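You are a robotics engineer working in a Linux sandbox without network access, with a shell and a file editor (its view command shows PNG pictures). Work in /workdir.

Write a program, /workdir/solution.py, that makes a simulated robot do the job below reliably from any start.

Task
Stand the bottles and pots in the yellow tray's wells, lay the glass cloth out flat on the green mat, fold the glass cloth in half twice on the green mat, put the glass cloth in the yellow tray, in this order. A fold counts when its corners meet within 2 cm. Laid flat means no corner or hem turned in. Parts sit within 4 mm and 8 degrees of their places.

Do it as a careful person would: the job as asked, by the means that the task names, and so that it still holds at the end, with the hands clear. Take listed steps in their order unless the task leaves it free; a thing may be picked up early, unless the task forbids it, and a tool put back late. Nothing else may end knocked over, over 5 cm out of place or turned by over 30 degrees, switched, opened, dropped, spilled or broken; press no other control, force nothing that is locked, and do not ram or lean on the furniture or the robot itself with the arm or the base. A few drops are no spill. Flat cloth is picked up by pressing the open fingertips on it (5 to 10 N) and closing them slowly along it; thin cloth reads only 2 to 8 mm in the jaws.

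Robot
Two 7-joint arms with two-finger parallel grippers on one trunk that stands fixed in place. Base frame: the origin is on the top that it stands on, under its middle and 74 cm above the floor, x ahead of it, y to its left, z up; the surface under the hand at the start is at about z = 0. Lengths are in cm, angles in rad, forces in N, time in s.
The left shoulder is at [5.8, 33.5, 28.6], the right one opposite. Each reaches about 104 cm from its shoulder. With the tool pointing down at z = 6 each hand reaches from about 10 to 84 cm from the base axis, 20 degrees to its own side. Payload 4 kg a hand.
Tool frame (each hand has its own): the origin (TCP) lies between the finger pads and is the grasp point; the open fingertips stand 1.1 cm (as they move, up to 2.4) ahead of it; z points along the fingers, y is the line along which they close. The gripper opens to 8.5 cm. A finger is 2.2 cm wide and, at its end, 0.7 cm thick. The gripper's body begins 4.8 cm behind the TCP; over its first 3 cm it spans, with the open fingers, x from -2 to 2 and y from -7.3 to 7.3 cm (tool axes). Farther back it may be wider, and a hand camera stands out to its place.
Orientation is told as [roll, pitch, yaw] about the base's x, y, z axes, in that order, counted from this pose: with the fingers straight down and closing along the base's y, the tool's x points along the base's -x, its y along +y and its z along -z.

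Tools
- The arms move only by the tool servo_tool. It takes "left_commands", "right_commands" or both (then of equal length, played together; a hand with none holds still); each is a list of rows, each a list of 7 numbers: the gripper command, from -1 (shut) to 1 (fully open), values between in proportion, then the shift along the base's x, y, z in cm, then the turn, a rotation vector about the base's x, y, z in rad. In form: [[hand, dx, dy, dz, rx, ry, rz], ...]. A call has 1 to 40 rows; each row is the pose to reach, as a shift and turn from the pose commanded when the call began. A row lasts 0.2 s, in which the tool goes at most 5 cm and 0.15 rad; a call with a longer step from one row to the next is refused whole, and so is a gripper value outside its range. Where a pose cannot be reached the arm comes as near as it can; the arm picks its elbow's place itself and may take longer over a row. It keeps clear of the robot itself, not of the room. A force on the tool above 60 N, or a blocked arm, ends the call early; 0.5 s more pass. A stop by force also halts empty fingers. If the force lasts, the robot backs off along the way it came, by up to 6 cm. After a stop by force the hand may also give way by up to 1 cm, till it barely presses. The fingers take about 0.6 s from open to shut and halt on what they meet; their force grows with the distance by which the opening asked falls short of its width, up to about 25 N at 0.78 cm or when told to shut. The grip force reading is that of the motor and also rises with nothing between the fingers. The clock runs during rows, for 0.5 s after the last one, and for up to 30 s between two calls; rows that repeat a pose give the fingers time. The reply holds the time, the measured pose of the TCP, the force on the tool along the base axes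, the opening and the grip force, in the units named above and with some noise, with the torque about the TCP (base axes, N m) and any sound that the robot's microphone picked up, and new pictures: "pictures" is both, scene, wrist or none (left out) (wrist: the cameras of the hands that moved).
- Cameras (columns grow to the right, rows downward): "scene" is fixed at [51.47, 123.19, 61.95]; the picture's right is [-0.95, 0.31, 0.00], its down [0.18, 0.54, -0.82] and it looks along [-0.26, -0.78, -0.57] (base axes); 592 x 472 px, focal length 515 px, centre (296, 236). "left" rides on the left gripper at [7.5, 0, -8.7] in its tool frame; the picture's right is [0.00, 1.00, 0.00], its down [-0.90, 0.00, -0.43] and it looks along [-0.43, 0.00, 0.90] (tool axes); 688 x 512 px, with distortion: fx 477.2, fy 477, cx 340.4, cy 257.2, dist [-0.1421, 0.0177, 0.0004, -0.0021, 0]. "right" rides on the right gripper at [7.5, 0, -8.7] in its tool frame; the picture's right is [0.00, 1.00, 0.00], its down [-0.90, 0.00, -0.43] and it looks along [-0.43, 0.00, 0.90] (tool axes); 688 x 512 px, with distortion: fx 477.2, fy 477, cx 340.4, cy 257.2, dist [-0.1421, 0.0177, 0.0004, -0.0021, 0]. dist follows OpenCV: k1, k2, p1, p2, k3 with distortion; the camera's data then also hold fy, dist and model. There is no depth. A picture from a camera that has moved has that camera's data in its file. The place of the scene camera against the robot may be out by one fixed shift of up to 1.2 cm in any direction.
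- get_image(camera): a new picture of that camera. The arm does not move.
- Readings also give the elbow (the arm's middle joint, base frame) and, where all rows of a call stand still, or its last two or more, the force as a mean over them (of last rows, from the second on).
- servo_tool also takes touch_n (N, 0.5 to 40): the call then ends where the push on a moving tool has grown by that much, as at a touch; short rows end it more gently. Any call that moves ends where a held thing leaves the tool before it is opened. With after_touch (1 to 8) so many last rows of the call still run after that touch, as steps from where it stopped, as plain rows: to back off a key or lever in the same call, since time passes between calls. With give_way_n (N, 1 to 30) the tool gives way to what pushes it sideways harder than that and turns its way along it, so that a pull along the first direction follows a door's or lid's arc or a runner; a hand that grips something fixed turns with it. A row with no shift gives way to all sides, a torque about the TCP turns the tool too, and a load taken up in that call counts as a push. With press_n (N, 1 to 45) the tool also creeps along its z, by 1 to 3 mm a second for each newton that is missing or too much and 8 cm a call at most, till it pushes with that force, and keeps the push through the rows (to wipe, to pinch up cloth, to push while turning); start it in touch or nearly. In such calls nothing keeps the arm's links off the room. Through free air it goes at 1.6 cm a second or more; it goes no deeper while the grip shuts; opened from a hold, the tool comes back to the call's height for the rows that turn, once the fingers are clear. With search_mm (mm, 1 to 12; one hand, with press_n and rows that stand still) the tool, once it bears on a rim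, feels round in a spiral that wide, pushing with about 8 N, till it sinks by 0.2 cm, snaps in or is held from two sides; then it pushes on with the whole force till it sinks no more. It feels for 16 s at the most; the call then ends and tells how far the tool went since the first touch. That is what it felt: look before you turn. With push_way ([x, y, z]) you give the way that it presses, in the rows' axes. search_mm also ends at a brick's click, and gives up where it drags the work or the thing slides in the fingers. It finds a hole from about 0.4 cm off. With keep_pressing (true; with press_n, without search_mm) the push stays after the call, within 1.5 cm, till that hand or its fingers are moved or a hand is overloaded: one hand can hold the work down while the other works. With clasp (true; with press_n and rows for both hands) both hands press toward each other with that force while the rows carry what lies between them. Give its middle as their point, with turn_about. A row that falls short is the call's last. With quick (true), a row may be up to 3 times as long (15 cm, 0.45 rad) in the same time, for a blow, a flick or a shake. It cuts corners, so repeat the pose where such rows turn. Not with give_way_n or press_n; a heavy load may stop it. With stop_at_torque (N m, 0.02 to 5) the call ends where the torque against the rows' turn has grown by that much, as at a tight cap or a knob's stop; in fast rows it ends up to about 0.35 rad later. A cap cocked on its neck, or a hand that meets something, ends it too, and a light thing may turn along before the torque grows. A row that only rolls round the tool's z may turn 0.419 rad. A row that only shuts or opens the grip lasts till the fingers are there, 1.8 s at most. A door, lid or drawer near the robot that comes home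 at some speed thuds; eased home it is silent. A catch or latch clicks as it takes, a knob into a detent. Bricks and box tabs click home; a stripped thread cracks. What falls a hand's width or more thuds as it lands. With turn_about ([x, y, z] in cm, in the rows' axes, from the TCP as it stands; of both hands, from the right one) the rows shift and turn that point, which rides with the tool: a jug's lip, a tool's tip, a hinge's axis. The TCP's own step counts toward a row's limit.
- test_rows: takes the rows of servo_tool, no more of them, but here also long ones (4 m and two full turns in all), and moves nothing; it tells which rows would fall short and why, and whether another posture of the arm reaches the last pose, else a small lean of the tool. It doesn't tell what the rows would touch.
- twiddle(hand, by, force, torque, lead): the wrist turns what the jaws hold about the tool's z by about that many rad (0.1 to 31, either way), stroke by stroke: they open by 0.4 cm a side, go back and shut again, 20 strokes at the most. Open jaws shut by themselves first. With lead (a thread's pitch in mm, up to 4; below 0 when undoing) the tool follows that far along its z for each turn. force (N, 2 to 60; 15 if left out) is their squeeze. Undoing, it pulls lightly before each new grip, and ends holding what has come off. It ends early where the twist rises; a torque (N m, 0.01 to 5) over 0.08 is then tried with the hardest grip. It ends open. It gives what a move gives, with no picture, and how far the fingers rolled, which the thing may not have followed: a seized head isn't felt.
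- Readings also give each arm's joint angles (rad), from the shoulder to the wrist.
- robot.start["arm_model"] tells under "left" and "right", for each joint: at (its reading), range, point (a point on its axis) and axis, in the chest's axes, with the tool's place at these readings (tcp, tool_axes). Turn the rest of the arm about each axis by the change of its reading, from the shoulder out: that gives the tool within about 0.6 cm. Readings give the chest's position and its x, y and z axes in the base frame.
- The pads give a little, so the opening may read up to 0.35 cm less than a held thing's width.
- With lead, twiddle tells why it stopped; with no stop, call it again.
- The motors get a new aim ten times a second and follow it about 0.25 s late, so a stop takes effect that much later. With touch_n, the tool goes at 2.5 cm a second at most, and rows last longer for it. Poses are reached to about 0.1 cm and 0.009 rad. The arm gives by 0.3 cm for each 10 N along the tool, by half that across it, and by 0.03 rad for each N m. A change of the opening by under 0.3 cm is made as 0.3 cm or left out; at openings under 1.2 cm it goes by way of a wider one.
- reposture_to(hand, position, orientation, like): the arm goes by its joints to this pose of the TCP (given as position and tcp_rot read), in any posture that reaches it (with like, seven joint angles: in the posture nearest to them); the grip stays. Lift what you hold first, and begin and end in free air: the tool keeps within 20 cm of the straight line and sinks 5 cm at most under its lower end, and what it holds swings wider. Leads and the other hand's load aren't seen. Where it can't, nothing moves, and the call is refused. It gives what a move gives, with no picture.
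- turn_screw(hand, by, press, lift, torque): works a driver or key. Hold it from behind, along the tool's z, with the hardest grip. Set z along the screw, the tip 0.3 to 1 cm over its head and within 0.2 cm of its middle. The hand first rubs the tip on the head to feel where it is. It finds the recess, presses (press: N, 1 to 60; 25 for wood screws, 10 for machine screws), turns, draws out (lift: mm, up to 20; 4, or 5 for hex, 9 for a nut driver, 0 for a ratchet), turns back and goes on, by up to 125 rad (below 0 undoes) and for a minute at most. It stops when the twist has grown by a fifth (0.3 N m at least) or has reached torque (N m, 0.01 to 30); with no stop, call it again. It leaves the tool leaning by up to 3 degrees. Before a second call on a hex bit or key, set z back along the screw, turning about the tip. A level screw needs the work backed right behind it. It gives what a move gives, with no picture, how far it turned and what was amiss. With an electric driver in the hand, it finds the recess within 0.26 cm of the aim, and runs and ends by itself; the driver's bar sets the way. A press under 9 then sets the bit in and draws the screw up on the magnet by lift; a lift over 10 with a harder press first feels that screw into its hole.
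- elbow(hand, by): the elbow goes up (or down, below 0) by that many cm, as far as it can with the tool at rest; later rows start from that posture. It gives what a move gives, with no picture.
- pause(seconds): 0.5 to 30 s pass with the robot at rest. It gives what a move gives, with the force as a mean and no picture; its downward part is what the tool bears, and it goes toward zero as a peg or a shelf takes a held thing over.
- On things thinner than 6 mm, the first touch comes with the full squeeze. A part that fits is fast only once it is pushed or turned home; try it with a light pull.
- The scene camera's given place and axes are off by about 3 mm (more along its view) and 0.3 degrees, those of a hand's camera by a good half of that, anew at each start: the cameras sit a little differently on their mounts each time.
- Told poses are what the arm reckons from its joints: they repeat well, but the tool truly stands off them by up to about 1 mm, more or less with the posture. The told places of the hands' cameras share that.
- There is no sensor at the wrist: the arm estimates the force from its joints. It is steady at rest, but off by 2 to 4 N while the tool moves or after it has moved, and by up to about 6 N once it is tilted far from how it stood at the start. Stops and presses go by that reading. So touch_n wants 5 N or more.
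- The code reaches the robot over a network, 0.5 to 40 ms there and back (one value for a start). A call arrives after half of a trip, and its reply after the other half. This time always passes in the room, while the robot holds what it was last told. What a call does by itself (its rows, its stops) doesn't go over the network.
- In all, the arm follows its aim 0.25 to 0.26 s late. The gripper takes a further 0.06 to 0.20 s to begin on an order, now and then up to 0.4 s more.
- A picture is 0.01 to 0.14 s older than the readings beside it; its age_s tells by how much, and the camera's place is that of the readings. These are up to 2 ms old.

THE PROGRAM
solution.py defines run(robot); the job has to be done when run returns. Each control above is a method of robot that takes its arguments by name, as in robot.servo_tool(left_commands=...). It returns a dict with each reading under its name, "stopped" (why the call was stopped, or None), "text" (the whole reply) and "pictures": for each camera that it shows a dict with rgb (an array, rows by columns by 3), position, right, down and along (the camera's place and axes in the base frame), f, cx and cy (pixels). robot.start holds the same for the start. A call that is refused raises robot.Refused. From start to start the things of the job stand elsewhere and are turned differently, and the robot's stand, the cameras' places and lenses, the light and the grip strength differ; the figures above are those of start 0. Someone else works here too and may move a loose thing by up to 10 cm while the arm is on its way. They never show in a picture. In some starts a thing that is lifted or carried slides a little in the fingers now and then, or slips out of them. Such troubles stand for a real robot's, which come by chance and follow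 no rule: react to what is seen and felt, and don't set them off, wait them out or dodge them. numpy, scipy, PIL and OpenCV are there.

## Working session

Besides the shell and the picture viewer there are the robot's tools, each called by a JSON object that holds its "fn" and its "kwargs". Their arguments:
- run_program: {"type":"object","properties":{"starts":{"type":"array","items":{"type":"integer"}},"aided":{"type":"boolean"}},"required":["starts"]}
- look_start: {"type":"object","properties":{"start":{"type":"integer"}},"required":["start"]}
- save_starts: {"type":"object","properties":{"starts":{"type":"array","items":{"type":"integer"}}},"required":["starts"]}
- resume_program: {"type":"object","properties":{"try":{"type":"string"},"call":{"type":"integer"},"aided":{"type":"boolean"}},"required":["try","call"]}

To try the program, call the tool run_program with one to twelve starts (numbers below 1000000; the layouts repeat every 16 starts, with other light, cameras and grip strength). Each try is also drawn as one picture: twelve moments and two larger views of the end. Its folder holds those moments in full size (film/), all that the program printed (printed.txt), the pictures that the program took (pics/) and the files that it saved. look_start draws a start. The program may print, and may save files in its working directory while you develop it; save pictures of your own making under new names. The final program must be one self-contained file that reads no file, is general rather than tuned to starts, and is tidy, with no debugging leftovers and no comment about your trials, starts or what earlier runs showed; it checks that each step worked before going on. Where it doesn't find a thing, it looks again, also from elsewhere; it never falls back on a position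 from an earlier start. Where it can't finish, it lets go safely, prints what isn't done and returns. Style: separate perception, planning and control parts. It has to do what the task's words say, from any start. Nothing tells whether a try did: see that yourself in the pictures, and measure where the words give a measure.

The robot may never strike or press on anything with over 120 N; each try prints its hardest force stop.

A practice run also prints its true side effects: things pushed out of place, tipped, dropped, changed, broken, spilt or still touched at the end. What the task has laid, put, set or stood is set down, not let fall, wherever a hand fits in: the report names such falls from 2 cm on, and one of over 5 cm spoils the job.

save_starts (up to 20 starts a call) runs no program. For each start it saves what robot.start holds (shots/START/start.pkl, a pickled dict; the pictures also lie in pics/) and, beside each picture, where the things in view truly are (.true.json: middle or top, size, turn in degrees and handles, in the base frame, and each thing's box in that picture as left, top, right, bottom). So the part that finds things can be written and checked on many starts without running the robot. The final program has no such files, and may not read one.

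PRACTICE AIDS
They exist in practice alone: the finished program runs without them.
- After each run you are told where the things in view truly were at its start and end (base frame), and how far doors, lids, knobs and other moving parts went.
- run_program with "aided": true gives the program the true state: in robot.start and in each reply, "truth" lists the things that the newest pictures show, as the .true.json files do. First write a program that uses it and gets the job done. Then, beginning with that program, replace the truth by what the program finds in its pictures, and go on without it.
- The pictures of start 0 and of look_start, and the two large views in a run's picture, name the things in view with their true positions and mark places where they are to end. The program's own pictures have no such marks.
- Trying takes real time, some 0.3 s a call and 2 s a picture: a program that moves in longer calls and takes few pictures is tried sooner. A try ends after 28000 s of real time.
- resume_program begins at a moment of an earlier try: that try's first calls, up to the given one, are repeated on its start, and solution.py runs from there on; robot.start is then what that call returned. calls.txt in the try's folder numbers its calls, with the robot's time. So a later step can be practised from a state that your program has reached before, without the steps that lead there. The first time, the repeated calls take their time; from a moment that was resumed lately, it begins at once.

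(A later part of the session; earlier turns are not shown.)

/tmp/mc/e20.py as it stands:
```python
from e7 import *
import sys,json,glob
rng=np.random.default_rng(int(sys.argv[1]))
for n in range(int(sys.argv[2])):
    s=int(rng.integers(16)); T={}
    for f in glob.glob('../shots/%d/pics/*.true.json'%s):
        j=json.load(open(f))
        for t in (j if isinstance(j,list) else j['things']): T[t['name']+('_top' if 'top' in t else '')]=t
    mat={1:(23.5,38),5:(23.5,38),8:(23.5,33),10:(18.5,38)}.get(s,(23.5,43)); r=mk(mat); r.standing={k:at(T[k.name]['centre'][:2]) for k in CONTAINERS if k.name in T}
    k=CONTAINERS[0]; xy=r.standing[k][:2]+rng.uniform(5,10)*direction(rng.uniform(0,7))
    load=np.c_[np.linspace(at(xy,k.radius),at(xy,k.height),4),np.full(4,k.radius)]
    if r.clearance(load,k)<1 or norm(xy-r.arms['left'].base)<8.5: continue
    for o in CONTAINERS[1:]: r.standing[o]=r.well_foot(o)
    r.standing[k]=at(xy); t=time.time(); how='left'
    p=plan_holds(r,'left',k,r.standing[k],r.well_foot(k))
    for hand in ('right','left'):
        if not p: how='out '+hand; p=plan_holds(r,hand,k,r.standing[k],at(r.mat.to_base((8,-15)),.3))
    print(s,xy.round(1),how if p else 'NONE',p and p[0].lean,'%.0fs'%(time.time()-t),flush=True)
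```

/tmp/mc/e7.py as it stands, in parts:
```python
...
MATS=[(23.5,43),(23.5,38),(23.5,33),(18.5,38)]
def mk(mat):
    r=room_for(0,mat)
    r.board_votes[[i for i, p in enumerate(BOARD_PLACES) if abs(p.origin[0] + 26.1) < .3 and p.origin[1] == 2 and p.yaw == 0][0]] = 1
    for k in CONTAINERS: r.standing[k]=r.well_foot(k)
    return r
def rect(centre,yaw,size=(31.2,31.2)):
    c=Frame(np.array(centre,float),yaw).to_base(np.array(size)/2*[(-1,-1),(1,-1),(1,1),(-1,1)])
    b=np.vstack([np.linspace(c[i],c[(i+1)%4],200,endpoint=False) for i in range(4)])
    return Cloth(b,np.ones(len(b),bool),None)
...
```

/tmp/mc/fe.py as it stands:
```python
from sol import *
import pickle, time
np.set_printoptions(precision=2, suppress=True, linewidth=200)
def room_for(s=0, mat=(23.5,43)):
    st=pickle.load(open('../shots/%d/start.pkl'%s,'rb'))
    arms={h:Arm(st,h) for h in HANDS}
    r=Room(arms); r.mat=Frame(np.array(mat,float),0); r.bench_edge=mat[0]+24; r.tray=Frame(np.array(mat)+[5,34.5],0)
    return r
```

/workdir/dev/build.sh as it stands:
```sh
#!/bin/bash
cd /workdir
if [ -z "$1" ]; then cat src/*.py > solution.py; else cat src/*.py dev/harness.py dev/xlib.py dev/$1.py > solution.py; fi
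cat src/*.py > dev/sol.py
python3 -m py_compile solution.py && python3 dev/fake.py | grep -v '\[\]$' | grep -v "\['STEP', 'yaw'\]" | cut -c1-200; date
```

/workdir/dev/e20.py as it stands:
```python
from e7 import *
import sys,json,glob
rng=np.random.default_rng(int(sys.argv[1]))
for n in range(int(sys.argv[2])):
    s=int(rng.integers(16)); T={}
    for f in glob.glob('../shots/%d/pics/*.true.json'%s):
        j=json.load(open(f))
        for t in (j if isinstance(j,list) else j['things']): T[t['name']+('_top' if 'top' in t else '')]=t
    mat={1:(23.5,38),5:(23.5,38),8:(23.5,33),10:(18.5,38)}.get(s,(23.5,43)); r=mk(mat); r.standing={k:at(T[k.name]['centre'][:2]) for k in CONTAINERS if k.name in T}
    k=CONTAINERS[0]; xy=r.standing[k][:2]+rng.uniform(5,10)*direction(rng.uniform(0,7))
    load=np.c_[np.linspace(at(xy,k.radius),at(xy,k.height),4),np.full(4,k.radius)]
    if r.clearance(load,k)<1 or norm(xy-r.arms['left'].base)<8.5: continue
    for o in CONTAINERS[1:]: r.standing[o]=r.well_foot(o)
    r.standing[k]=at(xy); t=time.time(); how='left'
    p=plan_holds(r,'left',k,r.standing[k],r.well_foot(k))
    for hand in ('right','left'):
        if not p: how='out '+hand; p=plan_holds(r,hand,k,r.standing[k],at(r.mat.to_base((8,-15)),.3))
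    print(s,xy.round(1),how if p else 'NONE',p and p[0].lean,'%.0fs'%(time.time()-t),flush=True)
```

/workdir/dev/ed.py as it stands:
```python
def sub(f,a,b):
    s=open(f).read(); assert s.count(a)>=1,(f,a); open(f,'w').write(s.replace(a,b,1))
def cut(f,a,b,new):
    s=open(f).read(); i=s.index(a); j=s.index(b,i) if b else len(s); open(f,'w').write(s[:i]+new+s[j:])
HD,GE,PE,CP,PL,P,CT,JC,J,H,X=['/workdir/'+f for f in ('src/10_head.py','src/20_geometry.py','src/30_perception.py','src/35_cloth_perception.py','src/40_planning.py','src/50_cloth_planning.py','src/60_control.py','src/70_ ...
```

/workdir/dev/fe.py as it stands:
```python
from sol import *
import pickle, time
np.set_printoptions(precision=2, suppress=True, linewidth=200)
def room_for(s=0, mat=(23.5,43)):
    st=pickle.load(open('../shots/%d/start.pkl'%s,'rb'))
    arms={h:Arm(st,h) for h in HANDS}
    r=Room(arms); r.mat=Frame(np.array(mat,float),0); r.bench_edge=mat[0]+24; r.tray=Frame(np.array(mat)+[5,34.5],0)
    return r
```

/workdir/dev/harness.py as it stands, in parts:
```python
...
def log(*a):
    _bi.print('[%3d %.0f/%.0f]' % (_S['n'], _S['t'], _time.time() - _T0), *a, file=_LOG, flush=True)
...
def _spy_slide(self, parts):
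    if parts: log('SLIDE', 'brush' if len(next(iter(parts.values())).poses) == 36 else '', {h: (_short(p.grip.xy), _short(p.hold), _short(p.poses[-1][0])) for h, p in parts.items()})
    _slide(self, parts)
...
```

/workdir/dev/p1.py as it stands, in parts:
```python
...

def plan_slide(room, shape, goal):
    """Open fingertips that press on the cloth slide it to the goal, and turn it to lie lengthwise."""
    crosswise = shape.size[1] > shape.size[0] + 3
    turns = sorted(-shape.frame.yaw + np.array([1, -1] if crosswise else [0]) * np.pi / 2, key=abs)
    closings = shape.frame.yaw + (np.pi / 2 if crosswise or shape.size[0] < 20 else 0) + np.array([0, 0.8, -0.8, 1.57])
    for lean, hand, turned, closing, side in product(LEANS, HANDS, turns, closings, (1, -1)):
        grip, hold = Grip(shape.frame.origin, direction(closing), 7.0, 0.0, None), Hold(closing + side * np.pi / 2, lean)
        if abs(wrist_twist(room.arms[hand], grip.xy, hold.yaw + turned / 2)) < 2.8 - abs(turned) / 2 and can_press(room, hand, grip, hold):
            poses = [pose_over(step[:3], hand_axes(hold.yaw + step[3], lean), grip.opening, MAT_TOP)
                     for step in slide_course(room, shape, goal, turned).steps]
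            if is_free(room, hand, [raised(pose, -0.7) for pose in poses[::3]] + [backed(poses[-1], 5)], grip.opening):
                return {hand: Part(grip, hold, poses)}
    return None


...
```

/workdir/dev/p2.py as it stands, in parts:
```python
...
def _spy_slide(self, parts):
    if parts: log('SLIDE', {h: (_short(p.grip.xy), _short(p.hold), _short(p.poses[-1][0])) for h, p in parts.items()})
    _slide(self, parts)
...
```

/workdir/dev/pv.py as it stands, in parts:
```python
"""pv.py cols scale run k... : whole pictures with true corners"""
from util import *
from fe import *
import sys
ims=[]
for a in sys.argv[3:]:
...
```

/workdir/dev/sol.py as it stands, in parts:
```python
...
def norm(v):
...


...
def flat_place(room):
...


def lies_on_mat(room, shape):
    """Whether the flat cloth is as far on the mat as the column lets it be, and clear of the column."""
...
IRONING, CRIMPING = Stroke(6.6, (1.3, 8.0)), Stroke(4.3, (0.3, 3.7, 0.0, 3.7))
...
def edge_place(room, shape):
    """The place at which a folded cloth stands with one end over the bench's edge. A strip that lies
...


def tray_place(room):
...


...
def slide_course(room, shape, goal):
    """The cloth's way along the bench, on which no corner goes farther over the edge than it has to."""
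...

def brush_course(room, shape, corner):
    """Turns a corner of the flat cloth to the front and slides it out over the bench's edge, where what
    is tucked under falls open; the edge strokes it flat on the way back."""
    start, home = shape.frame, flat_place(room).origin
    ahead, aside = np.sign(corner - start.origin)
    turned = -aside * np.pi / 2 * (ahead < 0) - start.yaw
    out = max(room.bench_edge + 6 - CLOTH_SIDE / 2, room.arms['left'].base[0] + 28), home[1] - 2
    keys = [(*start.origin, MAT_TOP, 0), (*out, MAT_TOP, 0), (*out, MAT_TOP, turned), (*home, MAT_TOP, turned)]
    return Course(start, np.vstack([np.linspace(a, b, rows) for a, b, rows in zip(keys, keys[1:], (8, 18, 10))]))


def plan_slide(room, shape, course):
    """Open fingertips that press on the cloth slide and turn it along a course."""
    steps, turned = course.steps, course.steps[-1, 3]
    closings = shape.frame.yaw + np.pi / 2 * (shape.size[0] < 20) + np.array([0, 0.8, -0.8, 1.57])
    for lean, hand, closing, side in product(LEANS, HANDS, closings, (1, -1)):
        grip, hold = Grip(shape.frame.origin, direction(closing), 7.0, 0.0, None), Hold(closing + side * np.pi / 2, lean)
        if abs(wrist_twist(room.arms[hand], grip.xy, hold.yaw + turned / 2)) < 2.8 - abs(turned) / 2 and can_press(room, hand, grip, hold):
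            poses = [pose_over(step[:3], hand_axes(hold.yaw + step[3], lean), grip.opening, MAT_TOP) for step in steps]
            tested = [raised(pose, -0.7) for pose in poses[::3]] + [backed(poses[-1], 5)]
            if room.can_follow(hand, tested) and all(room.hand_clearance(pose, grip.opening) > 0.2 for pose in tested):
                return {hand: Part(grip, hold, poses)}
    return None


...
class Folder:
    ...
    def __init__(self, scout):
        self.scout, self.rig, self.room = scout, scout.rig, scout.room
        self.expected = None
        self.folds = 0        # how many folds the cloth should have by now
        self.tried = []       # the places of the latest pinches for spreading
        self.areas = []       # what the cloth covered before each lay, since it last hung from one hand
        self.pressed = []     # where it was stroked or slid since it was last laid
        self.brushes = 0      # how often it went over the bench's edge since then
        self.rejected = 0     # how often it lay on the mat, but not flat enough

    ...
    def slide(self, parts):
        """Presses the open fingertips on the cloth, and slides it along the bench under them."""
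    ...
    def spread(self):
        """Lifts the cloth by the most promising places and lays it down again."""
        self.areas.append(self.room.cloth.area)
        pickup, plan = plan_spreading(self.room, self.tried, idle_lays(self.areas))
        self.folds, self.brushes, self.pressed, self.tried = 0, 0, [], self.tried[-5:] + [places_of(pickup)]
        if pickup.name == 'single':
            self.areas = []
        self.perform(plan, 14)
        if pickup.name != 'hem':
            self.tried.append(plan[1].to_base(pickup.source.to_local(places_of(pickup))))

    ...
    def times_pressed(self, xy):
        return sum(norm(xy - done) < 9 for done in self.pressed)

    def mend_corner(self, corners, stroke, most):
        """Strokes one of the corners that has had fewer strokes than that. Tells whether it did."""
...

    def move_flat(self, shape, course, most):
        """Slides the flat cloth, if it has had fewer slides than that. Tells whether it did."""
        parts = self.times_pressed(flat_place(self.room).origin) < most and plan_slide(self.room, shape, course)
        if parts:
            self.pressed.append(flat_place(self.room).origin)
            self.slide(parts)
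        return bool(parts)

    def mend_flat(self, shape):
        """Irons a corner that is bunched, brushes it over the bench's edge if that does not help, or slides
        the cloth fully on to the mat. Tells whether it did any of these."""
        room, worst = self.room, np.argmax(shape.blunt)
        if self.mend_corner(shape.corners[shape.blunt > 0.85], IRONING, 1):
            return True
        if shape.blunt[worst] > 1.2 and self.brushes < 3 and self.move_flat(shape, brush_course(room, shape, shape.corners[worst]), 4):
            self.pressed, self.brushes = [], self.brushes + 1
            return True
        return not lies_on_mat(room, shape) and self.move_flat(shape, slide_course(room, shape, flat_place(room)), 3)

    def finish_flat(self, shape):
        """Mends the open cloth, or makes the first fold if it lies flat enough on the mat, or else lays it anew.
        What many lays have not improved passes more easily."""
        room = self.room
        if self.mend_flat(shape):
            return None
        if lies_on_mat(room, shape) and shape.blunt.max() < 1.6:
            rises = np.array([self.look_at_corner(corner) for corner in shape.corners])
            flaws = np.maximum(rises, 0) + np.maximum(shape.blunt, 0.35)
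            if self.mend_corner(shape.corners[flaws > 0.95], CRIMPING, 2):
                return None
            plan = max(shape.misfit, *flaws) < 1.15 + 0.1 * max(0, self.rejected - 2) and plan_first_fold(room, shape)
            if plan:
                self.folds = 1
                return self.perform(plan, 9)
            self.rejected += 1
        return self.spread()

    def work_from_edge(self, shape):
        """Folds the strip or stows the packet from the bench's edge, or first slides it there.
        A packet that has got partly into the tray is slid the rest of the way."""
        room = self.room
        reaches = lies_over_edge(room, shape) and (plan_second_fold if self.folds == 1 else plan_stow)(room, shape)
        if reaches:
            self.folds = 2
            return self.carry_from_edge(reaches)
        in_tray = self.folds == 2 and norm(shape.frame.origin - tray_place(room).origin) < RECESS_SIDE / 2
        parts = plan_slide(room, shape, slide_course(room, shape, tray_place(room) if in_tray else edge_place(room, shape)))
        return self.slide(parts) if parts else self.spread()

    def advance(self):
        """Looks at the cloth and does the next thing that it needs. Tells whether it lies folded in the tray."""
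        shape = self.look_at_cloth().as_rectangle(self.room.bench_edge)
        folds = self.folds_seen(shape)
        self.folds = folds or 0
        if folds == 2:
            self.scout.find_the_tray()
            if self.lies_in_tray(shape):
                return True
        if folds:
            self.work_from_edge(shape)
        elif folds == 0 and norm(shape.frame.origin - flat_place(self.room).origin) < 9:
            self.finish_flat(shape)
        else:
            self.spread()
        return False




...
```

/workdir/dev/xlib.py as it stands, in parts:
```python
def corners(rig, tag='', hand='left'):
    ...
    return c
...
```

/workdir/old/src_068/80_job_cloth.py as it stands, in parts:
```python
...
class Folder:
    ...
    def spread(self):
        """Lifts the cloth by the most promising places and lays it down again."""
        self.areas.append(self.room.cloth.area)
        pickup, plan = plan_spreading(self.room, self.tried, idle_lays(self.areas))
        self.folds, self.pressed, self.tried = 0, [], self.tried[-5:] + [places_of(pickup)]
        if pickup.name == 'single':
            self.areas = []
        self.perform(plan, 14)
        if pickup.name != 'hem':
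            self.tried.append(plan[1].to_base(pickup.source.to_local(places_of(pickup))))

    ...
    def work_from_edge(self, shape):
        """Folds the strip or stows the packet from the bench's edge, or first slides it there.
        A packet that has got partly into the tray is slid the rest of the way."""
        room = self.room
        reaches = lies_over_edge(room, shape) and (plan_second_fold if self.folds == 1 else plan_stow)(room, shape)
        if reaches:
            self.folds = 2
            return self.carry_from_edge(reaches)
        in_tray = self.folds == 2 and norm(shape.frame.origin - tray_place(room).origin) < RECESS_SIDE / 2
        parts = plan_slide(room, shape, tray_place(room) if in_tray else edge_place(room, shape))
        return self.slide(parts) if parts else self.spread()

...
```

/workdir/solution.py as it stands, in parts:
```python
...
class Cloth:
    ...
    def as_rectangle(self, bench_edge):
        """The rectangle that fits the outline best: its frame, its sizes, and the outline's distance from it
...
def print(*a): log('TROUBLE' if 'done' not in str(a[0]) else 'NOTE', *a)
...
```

```bash
cd /workdir; cut -c1-280 runs/069_start42/log.txt; cd dev; python3 pv.py 4 0.55 069_start42 $(ls ../runs/069_start42/v0*.pkl | sed 's/.*v0*//; s/.pkl//' | head -12); cat /tmp/mc1.txt | awk '{print $(NF-2)}' | sort | uniq -c; grep NONE /tmp/mc1.txt
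```

```text
[  0 554/607] BEGUN
[  2 555/611] look_at_cloth () -> cloth ('v1', 964, 0, '(F([27.23 36.15] -0.000), [31.7  31.68], 1.75, [2.2  0.37 0.33 0.66])', (0.97, [[15.0, 22.2, 0.4], [42.2, 20.9, 0.1], [42.6, 52.1, 0.3], [11.9, 51.6, 0.7]]))
[  2 555/611] NOTE ['c0 inset 3.61 z 0.40', 'c1 inset 1.19 z 0.10', 'c2 inset -0.14 z 0.30', 'c3 inset -0.16 z 0.70']
[  2 555/611] NOTE brush 0 True
[  2 555/611] SLIDE brush {'left': ('[27.23 36.15]', '(2.37, -0.25)', '[27.35 36.77  2.09]')}
[  5 560/617] look_closely () -> [0. 0.] v2
[  9 572/648]   . servo_tool stopped in row 4 (left hand): the held thing left the tool; the commanded pose is now the measu stopped in row 4 (left hand): the held thing left the tool; the commanded pose is now the measured one [27.97, 37.49, 5.85] [37.98, -45.02, 30.06]
[ 13 577/654] look_at_cloth () -> cloth ('v3', 793, 2, '(F([28.38 36.99] -0.536), [29.9  29.46], 3.43, [2.99 1.82 0.05 4.48])', (0.81, [[35.1, 20.2, 0.4], [43.0, 46.2, -2.4], [29.4, 56.1, 0.4], [8.3, 34.2, 0.6]]))
[ 13 577/654] NOTE ['c3 inset -2.21 z 0.60', 'c0 inset 0.07 z 0.40', 'c1 inset 10.18 z -2.40', 'c2 inset 8.26 z 0.40']
[ 13 577/655] NOTE brush 3 True
[ 13 577/655] SLIDE brush {'left': ('[28.38 36.99]', '(-2.11, -0.25)', '[27.47 36.49  2.09]')}
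[ 16 582/660] look_closely () -> [0. 0.] v4
[ 20 595/689]   . servo_tool stopped in row 3 (left hand): the held thing left the tool; the commanded pose is now the measu stopped in row 3 (left hand): the held thing left the tool; the commanded pose is now the measured one [28.25, 36.48, 5.29] [37.98, -45.03, 30.05]
[ 24 600/695] look_at_cloth () -> cloth ('v5', 834, 2, '(F([27.43 36.15] 0.632), [30.15 29.63], 2.08, [2.77 0.03 0.33 1.05])', (0.84, [[28.7, 18.1, 0.4], [43.7, 29.7, -2.3], [31.9, 57.4, 0.4], [7.7, 38.8, 0.6]]))
[ 24 600/695] NOTE ['c0 inset 7.14 z 0.40', 'c1 inset 8.05 z -2.30', 'c2 inset -1.90 z 0.40', 'c3 inset -0.55 z 0.60']
[ 24 600/695] NOTE brush 0 True
[ 24 600/695] SLIDE brush {'left': ('[27.43 36.15]', '(2.20, -0.25)', '[27.47 36.49  2.09]')}
[ 27 604/700] look_closely () -> [0. 0.] v6
[ 31 617/731]   . servo_tool stopped in row 3 (left hand): the held thing left the tool; the commanded pose is now the measu stopped in row 3 (left hand): the held thing left the tool; the commanded pose is now the measured one [28.18, 36.46, 4.59] [37.98, -45.02, 30.05]
[ 35 622/737] look_at_cloth () -> cloth ('v7', 798, 2, '(F([28.71 36.37] -0.460), [29.14 29.57], 2.68, [1.76 1.04 0.03 3.16])', (0.8, [[37.3, 17.9, 0.4], [43.2, 46.9, -1.2], [27.3, 56.1, 0.4], [9.4, 31.4, 0.6]]))
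[ 35 622/737] NOTE ['c3 inset -1.51 z 0.60', 'c0 inset -1.84 z 0.40', 'c1 inset 9.01 z -1.20', 'c2 inset 7.07 z 0.40']
[ 35 622/737] NOTE brush 3 True
[ 35 622/737] SLIDE brush {'left': ('[28.71 36.37]', '(-2.03, -0.25)', '[27.47 36.49  2.09]')}
[ 38 627/742] look_closely () -> [0. 0.] v8
[ 42 640/771]   . servo_tool stopped in row 4 (left hand): the held thing left the tool; the commanded pose is now the measu stopped in row 4 (left hand): the held thing left the tool; the commanded pose is now the measured one [28.37, 36.5, 5.59] [37.98, -45.03, 30.05]
[ 46 644/777] look_at_cloth () -> cloth ('v9', 791, 2, '(F([28.37 36.59] 0.587), [29.07 28.99], 3.49, [2.44 0.03 0.39 1.02])', (0.79, [[29.5, 17.0, 0.4], [43.7, 27.8, -0.3], [34.4, 57.4, 0.4], [9.2, 40.0, 0.6]]))
[ 46 644/777] NOTE ['c0 inset 7.14 z 0.40', 'c1 inset 9.26 z -0.30', 'c2 inset -2.75 z 0.40', 'c3 inset -0.86 z 0.60']
[ 46 644/777] NOTE brush 0 True
[ 46 644/777] SLIDE brush {'left': ('[28.37 36.59]', '(2.16, -0.25)', '[27.47 36.49  2.09]')}
[ 49 649/782] look_closely () -> [0. 0.] v10
[ 57 667/821] look_at_cloth () -> cloth ('v11', 748, 2, '(F([27.19 36.05] -0.422), [27.54 26.95], 4.21, [0.92 2.16 0.03 0.99])', (0.75, [[40.0, 20.6, 0.4], [43.4, 43.3, -0.7], [23.8, 56.8, 0.4], [10.3, 29.3, 0.7]]))
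[ 57 667/821] NOTE ['c3 inset -1.50 z 0.70', 'c0 inset 2.48 z 0.40', 'c1 inset 9.68 z -0.70', 'c2 inset 1.99 z 0.40']
[ 57 667/821] NOTE brush 1 True
[ 57 667/821] SLIDE brush {'left': ('[27.19 36.05]', '(-1.99, -0.25)', '[27.08 36.88  2.09]')}
[ 60 672/825] look_closely () -> [0. 0.] v12
[ 64 685/850]   . servo_tool stopped in row 3 (left hand): the held thing left the tool; the commanded pose is now the measu stopped in row 3 (left hand): the held thing left the tool; the commanded pose is now the measured one [27.11, 37.54, 4.67] [37.98, -45.02, 30.06]
[ 69 692/858] look_at_cloth () -> cloth ('v13', 825, 2, '(F([28.25 36.27] -0.342), [29.52 29.73], 2.90, [0.9  2.36 0.75 0.45])', (0.84, [[40.6, 20.2, 0.3], [43.3, 41.2, -2.9], [20.4, 56.4, 0.4], [10.5, 27.4, 0.6]]))
[ 69 692/858] NOTE ['c3 inset -0.72 z 0.60', 'c0 inset 3.75 z 0.30', 'c1 inset 9.47 z -2.90', 'c2 inset -0.83 z 0.40']
    119 left
      4 right
```

View /tmp/m.png

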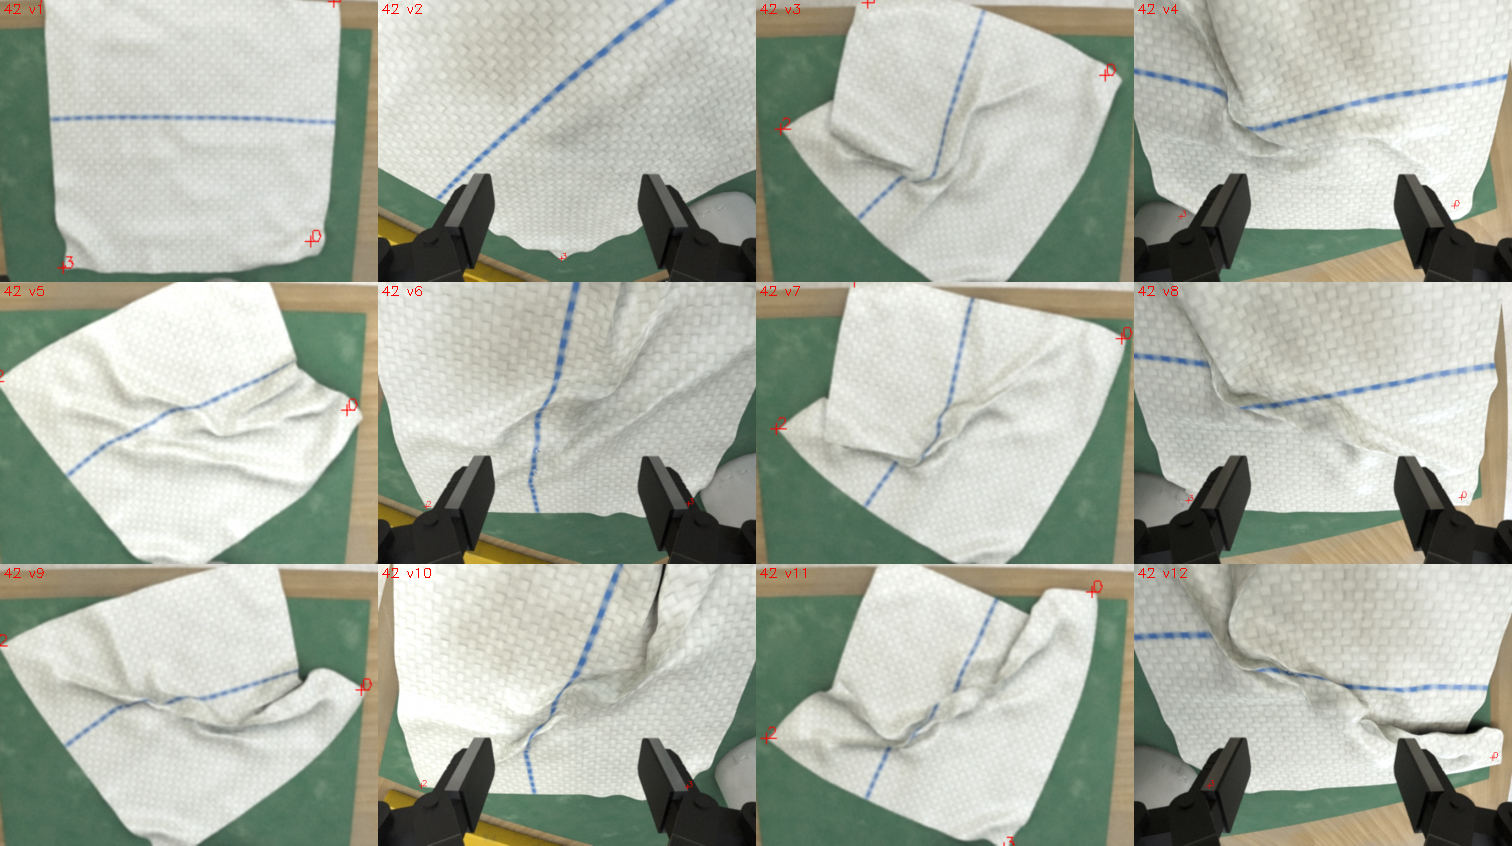

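```bash
cd /workdir/dev; pkill -f e20.py; cat > /tmp/p.py <<'EOF'
from ed import *
cut(P,'def brush_course','def plan_slide','')
sub(P,'''def plan_slide(room, shape, course):
    """Open fingertips that press on the cloth slide and turn it along a course."""
    steps, turned = course.steps, course.steps[-1, 3]
''','''def plan_slide(room, shape, goal):
    """Open fingertips that press on the cloth slide and turn it to the goal."""
    steps = slide_course(room, shape, goal).steps
    turned = steps[-1, 3]
''')
cut(J,'    def move_flat(self','    def finish_flat','''    def mend_flat(self, shape):
        """Irons a corner that is bunched or turned in, or slides the cloth fully on to the mat. Tells whether it did."""
        room, home = self.room, flat_place(self.room)
        if any(self.mend_corner(shape.corners[shape.blunt > least], IRONING, most) for least, most in ((0.85, 1), (1.1, 2))):
            return True
        parts = not lies_on_mat(room, shape) and self.times_pressed(home.origin) < 4 and plan_slide(room, shape, home)
        if parts:
            self.pressed.append(home.origin)
            self.slide(parts)
        return bool(parts)

''')
sub(J,"plan_slide(room, shape, slide_course(room, shape, tray_place(room) if in_tray else edge_place(room, shape)))","plan_slide(room, shape, tray_place(room) if in_tray else edge_place(room, shape))")
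sub(J,"        self.brushes = 0      # how often it went over the bench's edge since then\n","")
sub(J,"self.folds, self.brushes, self.pressed, self.tried = 0, 0, [],","self.folds, self.pressed, self.tried = 0, [],")
sub(H,"log('SLIDE', 'brush' if len(next(iter(parts.values())).poses) == 36 else '', {","log('SLIDE', {")
EOF
PYTHONPATH=.:$PYTHONPATH python3 /tmp/p.py; for f in ../runs/05[4-9]*/log.txt ../runs/06*/log.txt; do grep -H "folds_seen () -> [12]" $f | awk '{r=$1; sub(/.*runs\//,"",r); sub(/\/log.*/,"",r); s=$0; sub(/.*-> /,"",s); gsub(/[\[\]]/," ",s); split(s,a," +"); printf "%s%s:%s", (NR==1? r" ":" "), a[1], (a[1]==1? a[4]: a[8])} END {if (NR) print ""}'; done
```

```text
054_start10 1:0.47 1:0.54 1:0.58 1:0.66 2:1.03 2:1.03 2:1.03 2:1.03 2:1.03 2:1.03 2:1.03 2:1.03 2:1.03 2:1.03 2:1.03 2:1.03 2:1.03
054_start11 1:1.17 1:2.2 2:1.64 2:1.58 2:1.28
054_start2 1:1.69 1:1.66 2:1.61 2:1.63 2:1.64
054_start3 1:1.16 1:1.8 1:1.97 2:4.25 2:4.25 2:4.12 2:4.12 2:4.12 2:4.12 2:4.12
054_start5 1:1.44 1:1.44 1:1.45 2:2.06 2:2.06 2:2.06 2:2.06 2:2.06 2:2.06 2:2.06 2:2.06 2:2.06 2:2.06 2:2.06 2:2.06
054_start6 1:0.65 1:1.32 1:1.33 2:0.71 2:0.84 2:1.
054_start7 1:0.45 1:0.54 2:1.1 2:1.27 2:0.99
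054_start8 1:1.44 1:1.45 1:1.53 2:2.97 2:2.97 2:2.97 2:2.97 2:2.97 2:2.97 2:2.97 2:2.97 2:2.97 2:2.97
054_start9 1:1.22 1:1.28 2:0.94 2:1.12 2:1.03
057_start5 1:1.45
061_start5 1:1.4 1:1.46 2:2.33 2:2.31 2:2.59
062_start5 1:1.12 1:1.03 2:0.78 2:0.78
063_start14 1:1.14 1:1.17 1:1.14 2:0.99 2:0.94 2:0.86
063_start17 1:0.86 1:1.21 1:1.14 2:1.22 2:1.24 2:0.97
063_start19 1:2.81 1:2.77 2:2.5 2:2.44 2:2.22
063_start21 1:0.41 1:0.86 1:0.94 1:0.92 1:1. 1:1. 1:0.92 1:1. 1:1. 1:1. 1:1. 1:1. 1:1.
063_start24 1:0.62 1:0.57 2:0.98 2:1.03 2:0.91
063_start26 1:1.56 1:3.13 1:3.14
063_start27 1:1.91 1:2.64 1:2.92 2:1.63 2:1.58 2:1.56
063_start28 1:0.5 1:2.28 1:1.75 2:1.12 2:1.14
063_start29 1:2.12 1:2.5 1:2.62
063_start31 1:0.71 1:1.03 1:0.86 2:0.95 2:0.77 2:0.55
068_start33 1:0.5 1:0.77 2:0.54 2:0.5 2:0.46
068_start35 1:0.36 1:1.17 1:1.21 2:1.08 2:1.02 2:0.95
068_start36 1:0.54 1:1.14 1:1.16 2:0.79 2:0.75 2:0.64
068_start38 1:0.85 1:1. 1:0.85 2:1.96 2:2.01 2:2.47
068_start39 1:0.94 1:0.99 2:0.99 2:0.92 2:0.81
068_start40 1:0.32 1:1.03 2:1.18 2:1.03 2:0.95
068_start41 1:0.46 1:0.73 1:0.75 2:0.77 2:0.64 2:0.49
```

```bash
cd /workdir/dev; echo "CLOTH_TRIES = 42" > t_full.py; ./build.sh t_full; python3 -m pyflakes ../solution.py 2>/dev/null | head; python3 - <<'EOF'
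from e7 import *
for mat in MATS:
    r=mk(mat); home=flat_place(r); r.cloth=c=rect(home.origin+[-3,3],0.05); sh=c.as_rectangle(r.bench_edge); print(bool(plan_slide(r,sh,home)),lies_on_mat(r,sh))
EOF
sed -n '/def mend_flat/,/def work_from_edge/p' ../src/80_job_cloth.py
```

```text
unused: ['aimed', 'begin', 'both', 'do_cloth', 'drag', 'filmed', 'fold2_watch', 'level_axes', 'pinch_corner', 'press_corner', 'rel', 'scene', 'shake', 'side_camera', 'slerp', 'swivel', 'tips_at', 'var
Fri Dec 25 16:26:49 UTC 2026
True False
True False
True False
True False
    def mend_flat(self, shape):
        """Irons a corner that is bunched or turned in, or slides the cloth fully on to the mat. Tells whether it did."""
        room, home = self.room, flat_place(self.room)
        if any(self.mend_corner(shape.corners[shape.blunt > least], IRONING, most) for least, most in ((0.85, 1), (1.1, 2))):
            return True
        parts = not lies_on_mat(room, shape) and self.times_pressed(home.origin) < 4 and plan_slide(room, shape, home)
        if parts:
            self.pressed.append(home.origin)
            self.slide(parts)
        return bool(parts)

    def finish_flat(self, shape):
        """Mends the open cloth, or makes the first fold if it lies flat enough on the mat, or else lays it anew.
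        What many lays have not improved passes more easily."""
        room = self.room
        if self.mend_flat(shape):
            return None
        if lies_on_mat(room, shape) and shape.blunt.max() < 1.6:
            rises = np.array([self.look_at_corner(corner) for corner in shape.corners])
            flaws = np.maximum(rises, 0) + np.maximum(shape.blunt, 0.35)
            if self.mend_corner(shape.corners[flaws > 0.95], CRIMPING, 2):
                return None
            plan = max(shape.misfit, *flaws) < 1.15 + 0.1 * max(0, self.rejected - 2) and plan_first_fold(room, shape)
            if plan:
                self.folds = 1
                return self.perform(plan, 9)
            self.rejected += 1
        return self.spread()

    def work_from_edge(self, shape):
```

```bash
cd /workdir/dev; cat > /tmp/p.py <<'EOF'
from ed import *
sub(J,'''        if any(self.mend_corner(shape.corners[shape.blunt > least], IRONING, most) for least, most in ((0.85, 1), (1.1, 2))):
            return True
        parts = not lies_on_mat(room, shape) and self.times_pressed(home.origin) < 4 and plan_slide(room, shape, home)
''','''        on_mat = lies_on_mat(room, shape)
        if (on_mat or norm(shape.frame.origin - home.origin) < 4) \\
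                and any(self.mend_corner(shape.corners[shape.blunt > least], IRONING, most) for least, most in ((0.85, 1), (1.1, 2))):
            return True
        parts = not on_mat and self.times_pressed(home.origin) < 4 and plan_slide(room, shape, home)
''')
sub(J,"flat_place(self.room).origin) < 9:","flat_place(self.room).origin) < 12:")
sub(J,"return sum(norm(xy - done) < 9 for done in self.pressed)","return sum(norm(xy - done) < 11 for done in self.pressed)")
EOF
PYTHONPATH=.:$PYTHONPATH python3 /tmp/p.py; ./build.sh t_full; cp -r ../src ../old/src_070
```

```text
unused: ['aimed', 'begin', 'both', 'do_cloth', 'drag', 'filmed', 'fold2_watch', 'level_axes', 'pinch_corner', 'press_corner', 'rel', 'scene', 'shake', 'side_camera', 'slerp', 'swivel', 'tips_at', 'var
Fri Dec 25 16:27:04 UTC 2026
```

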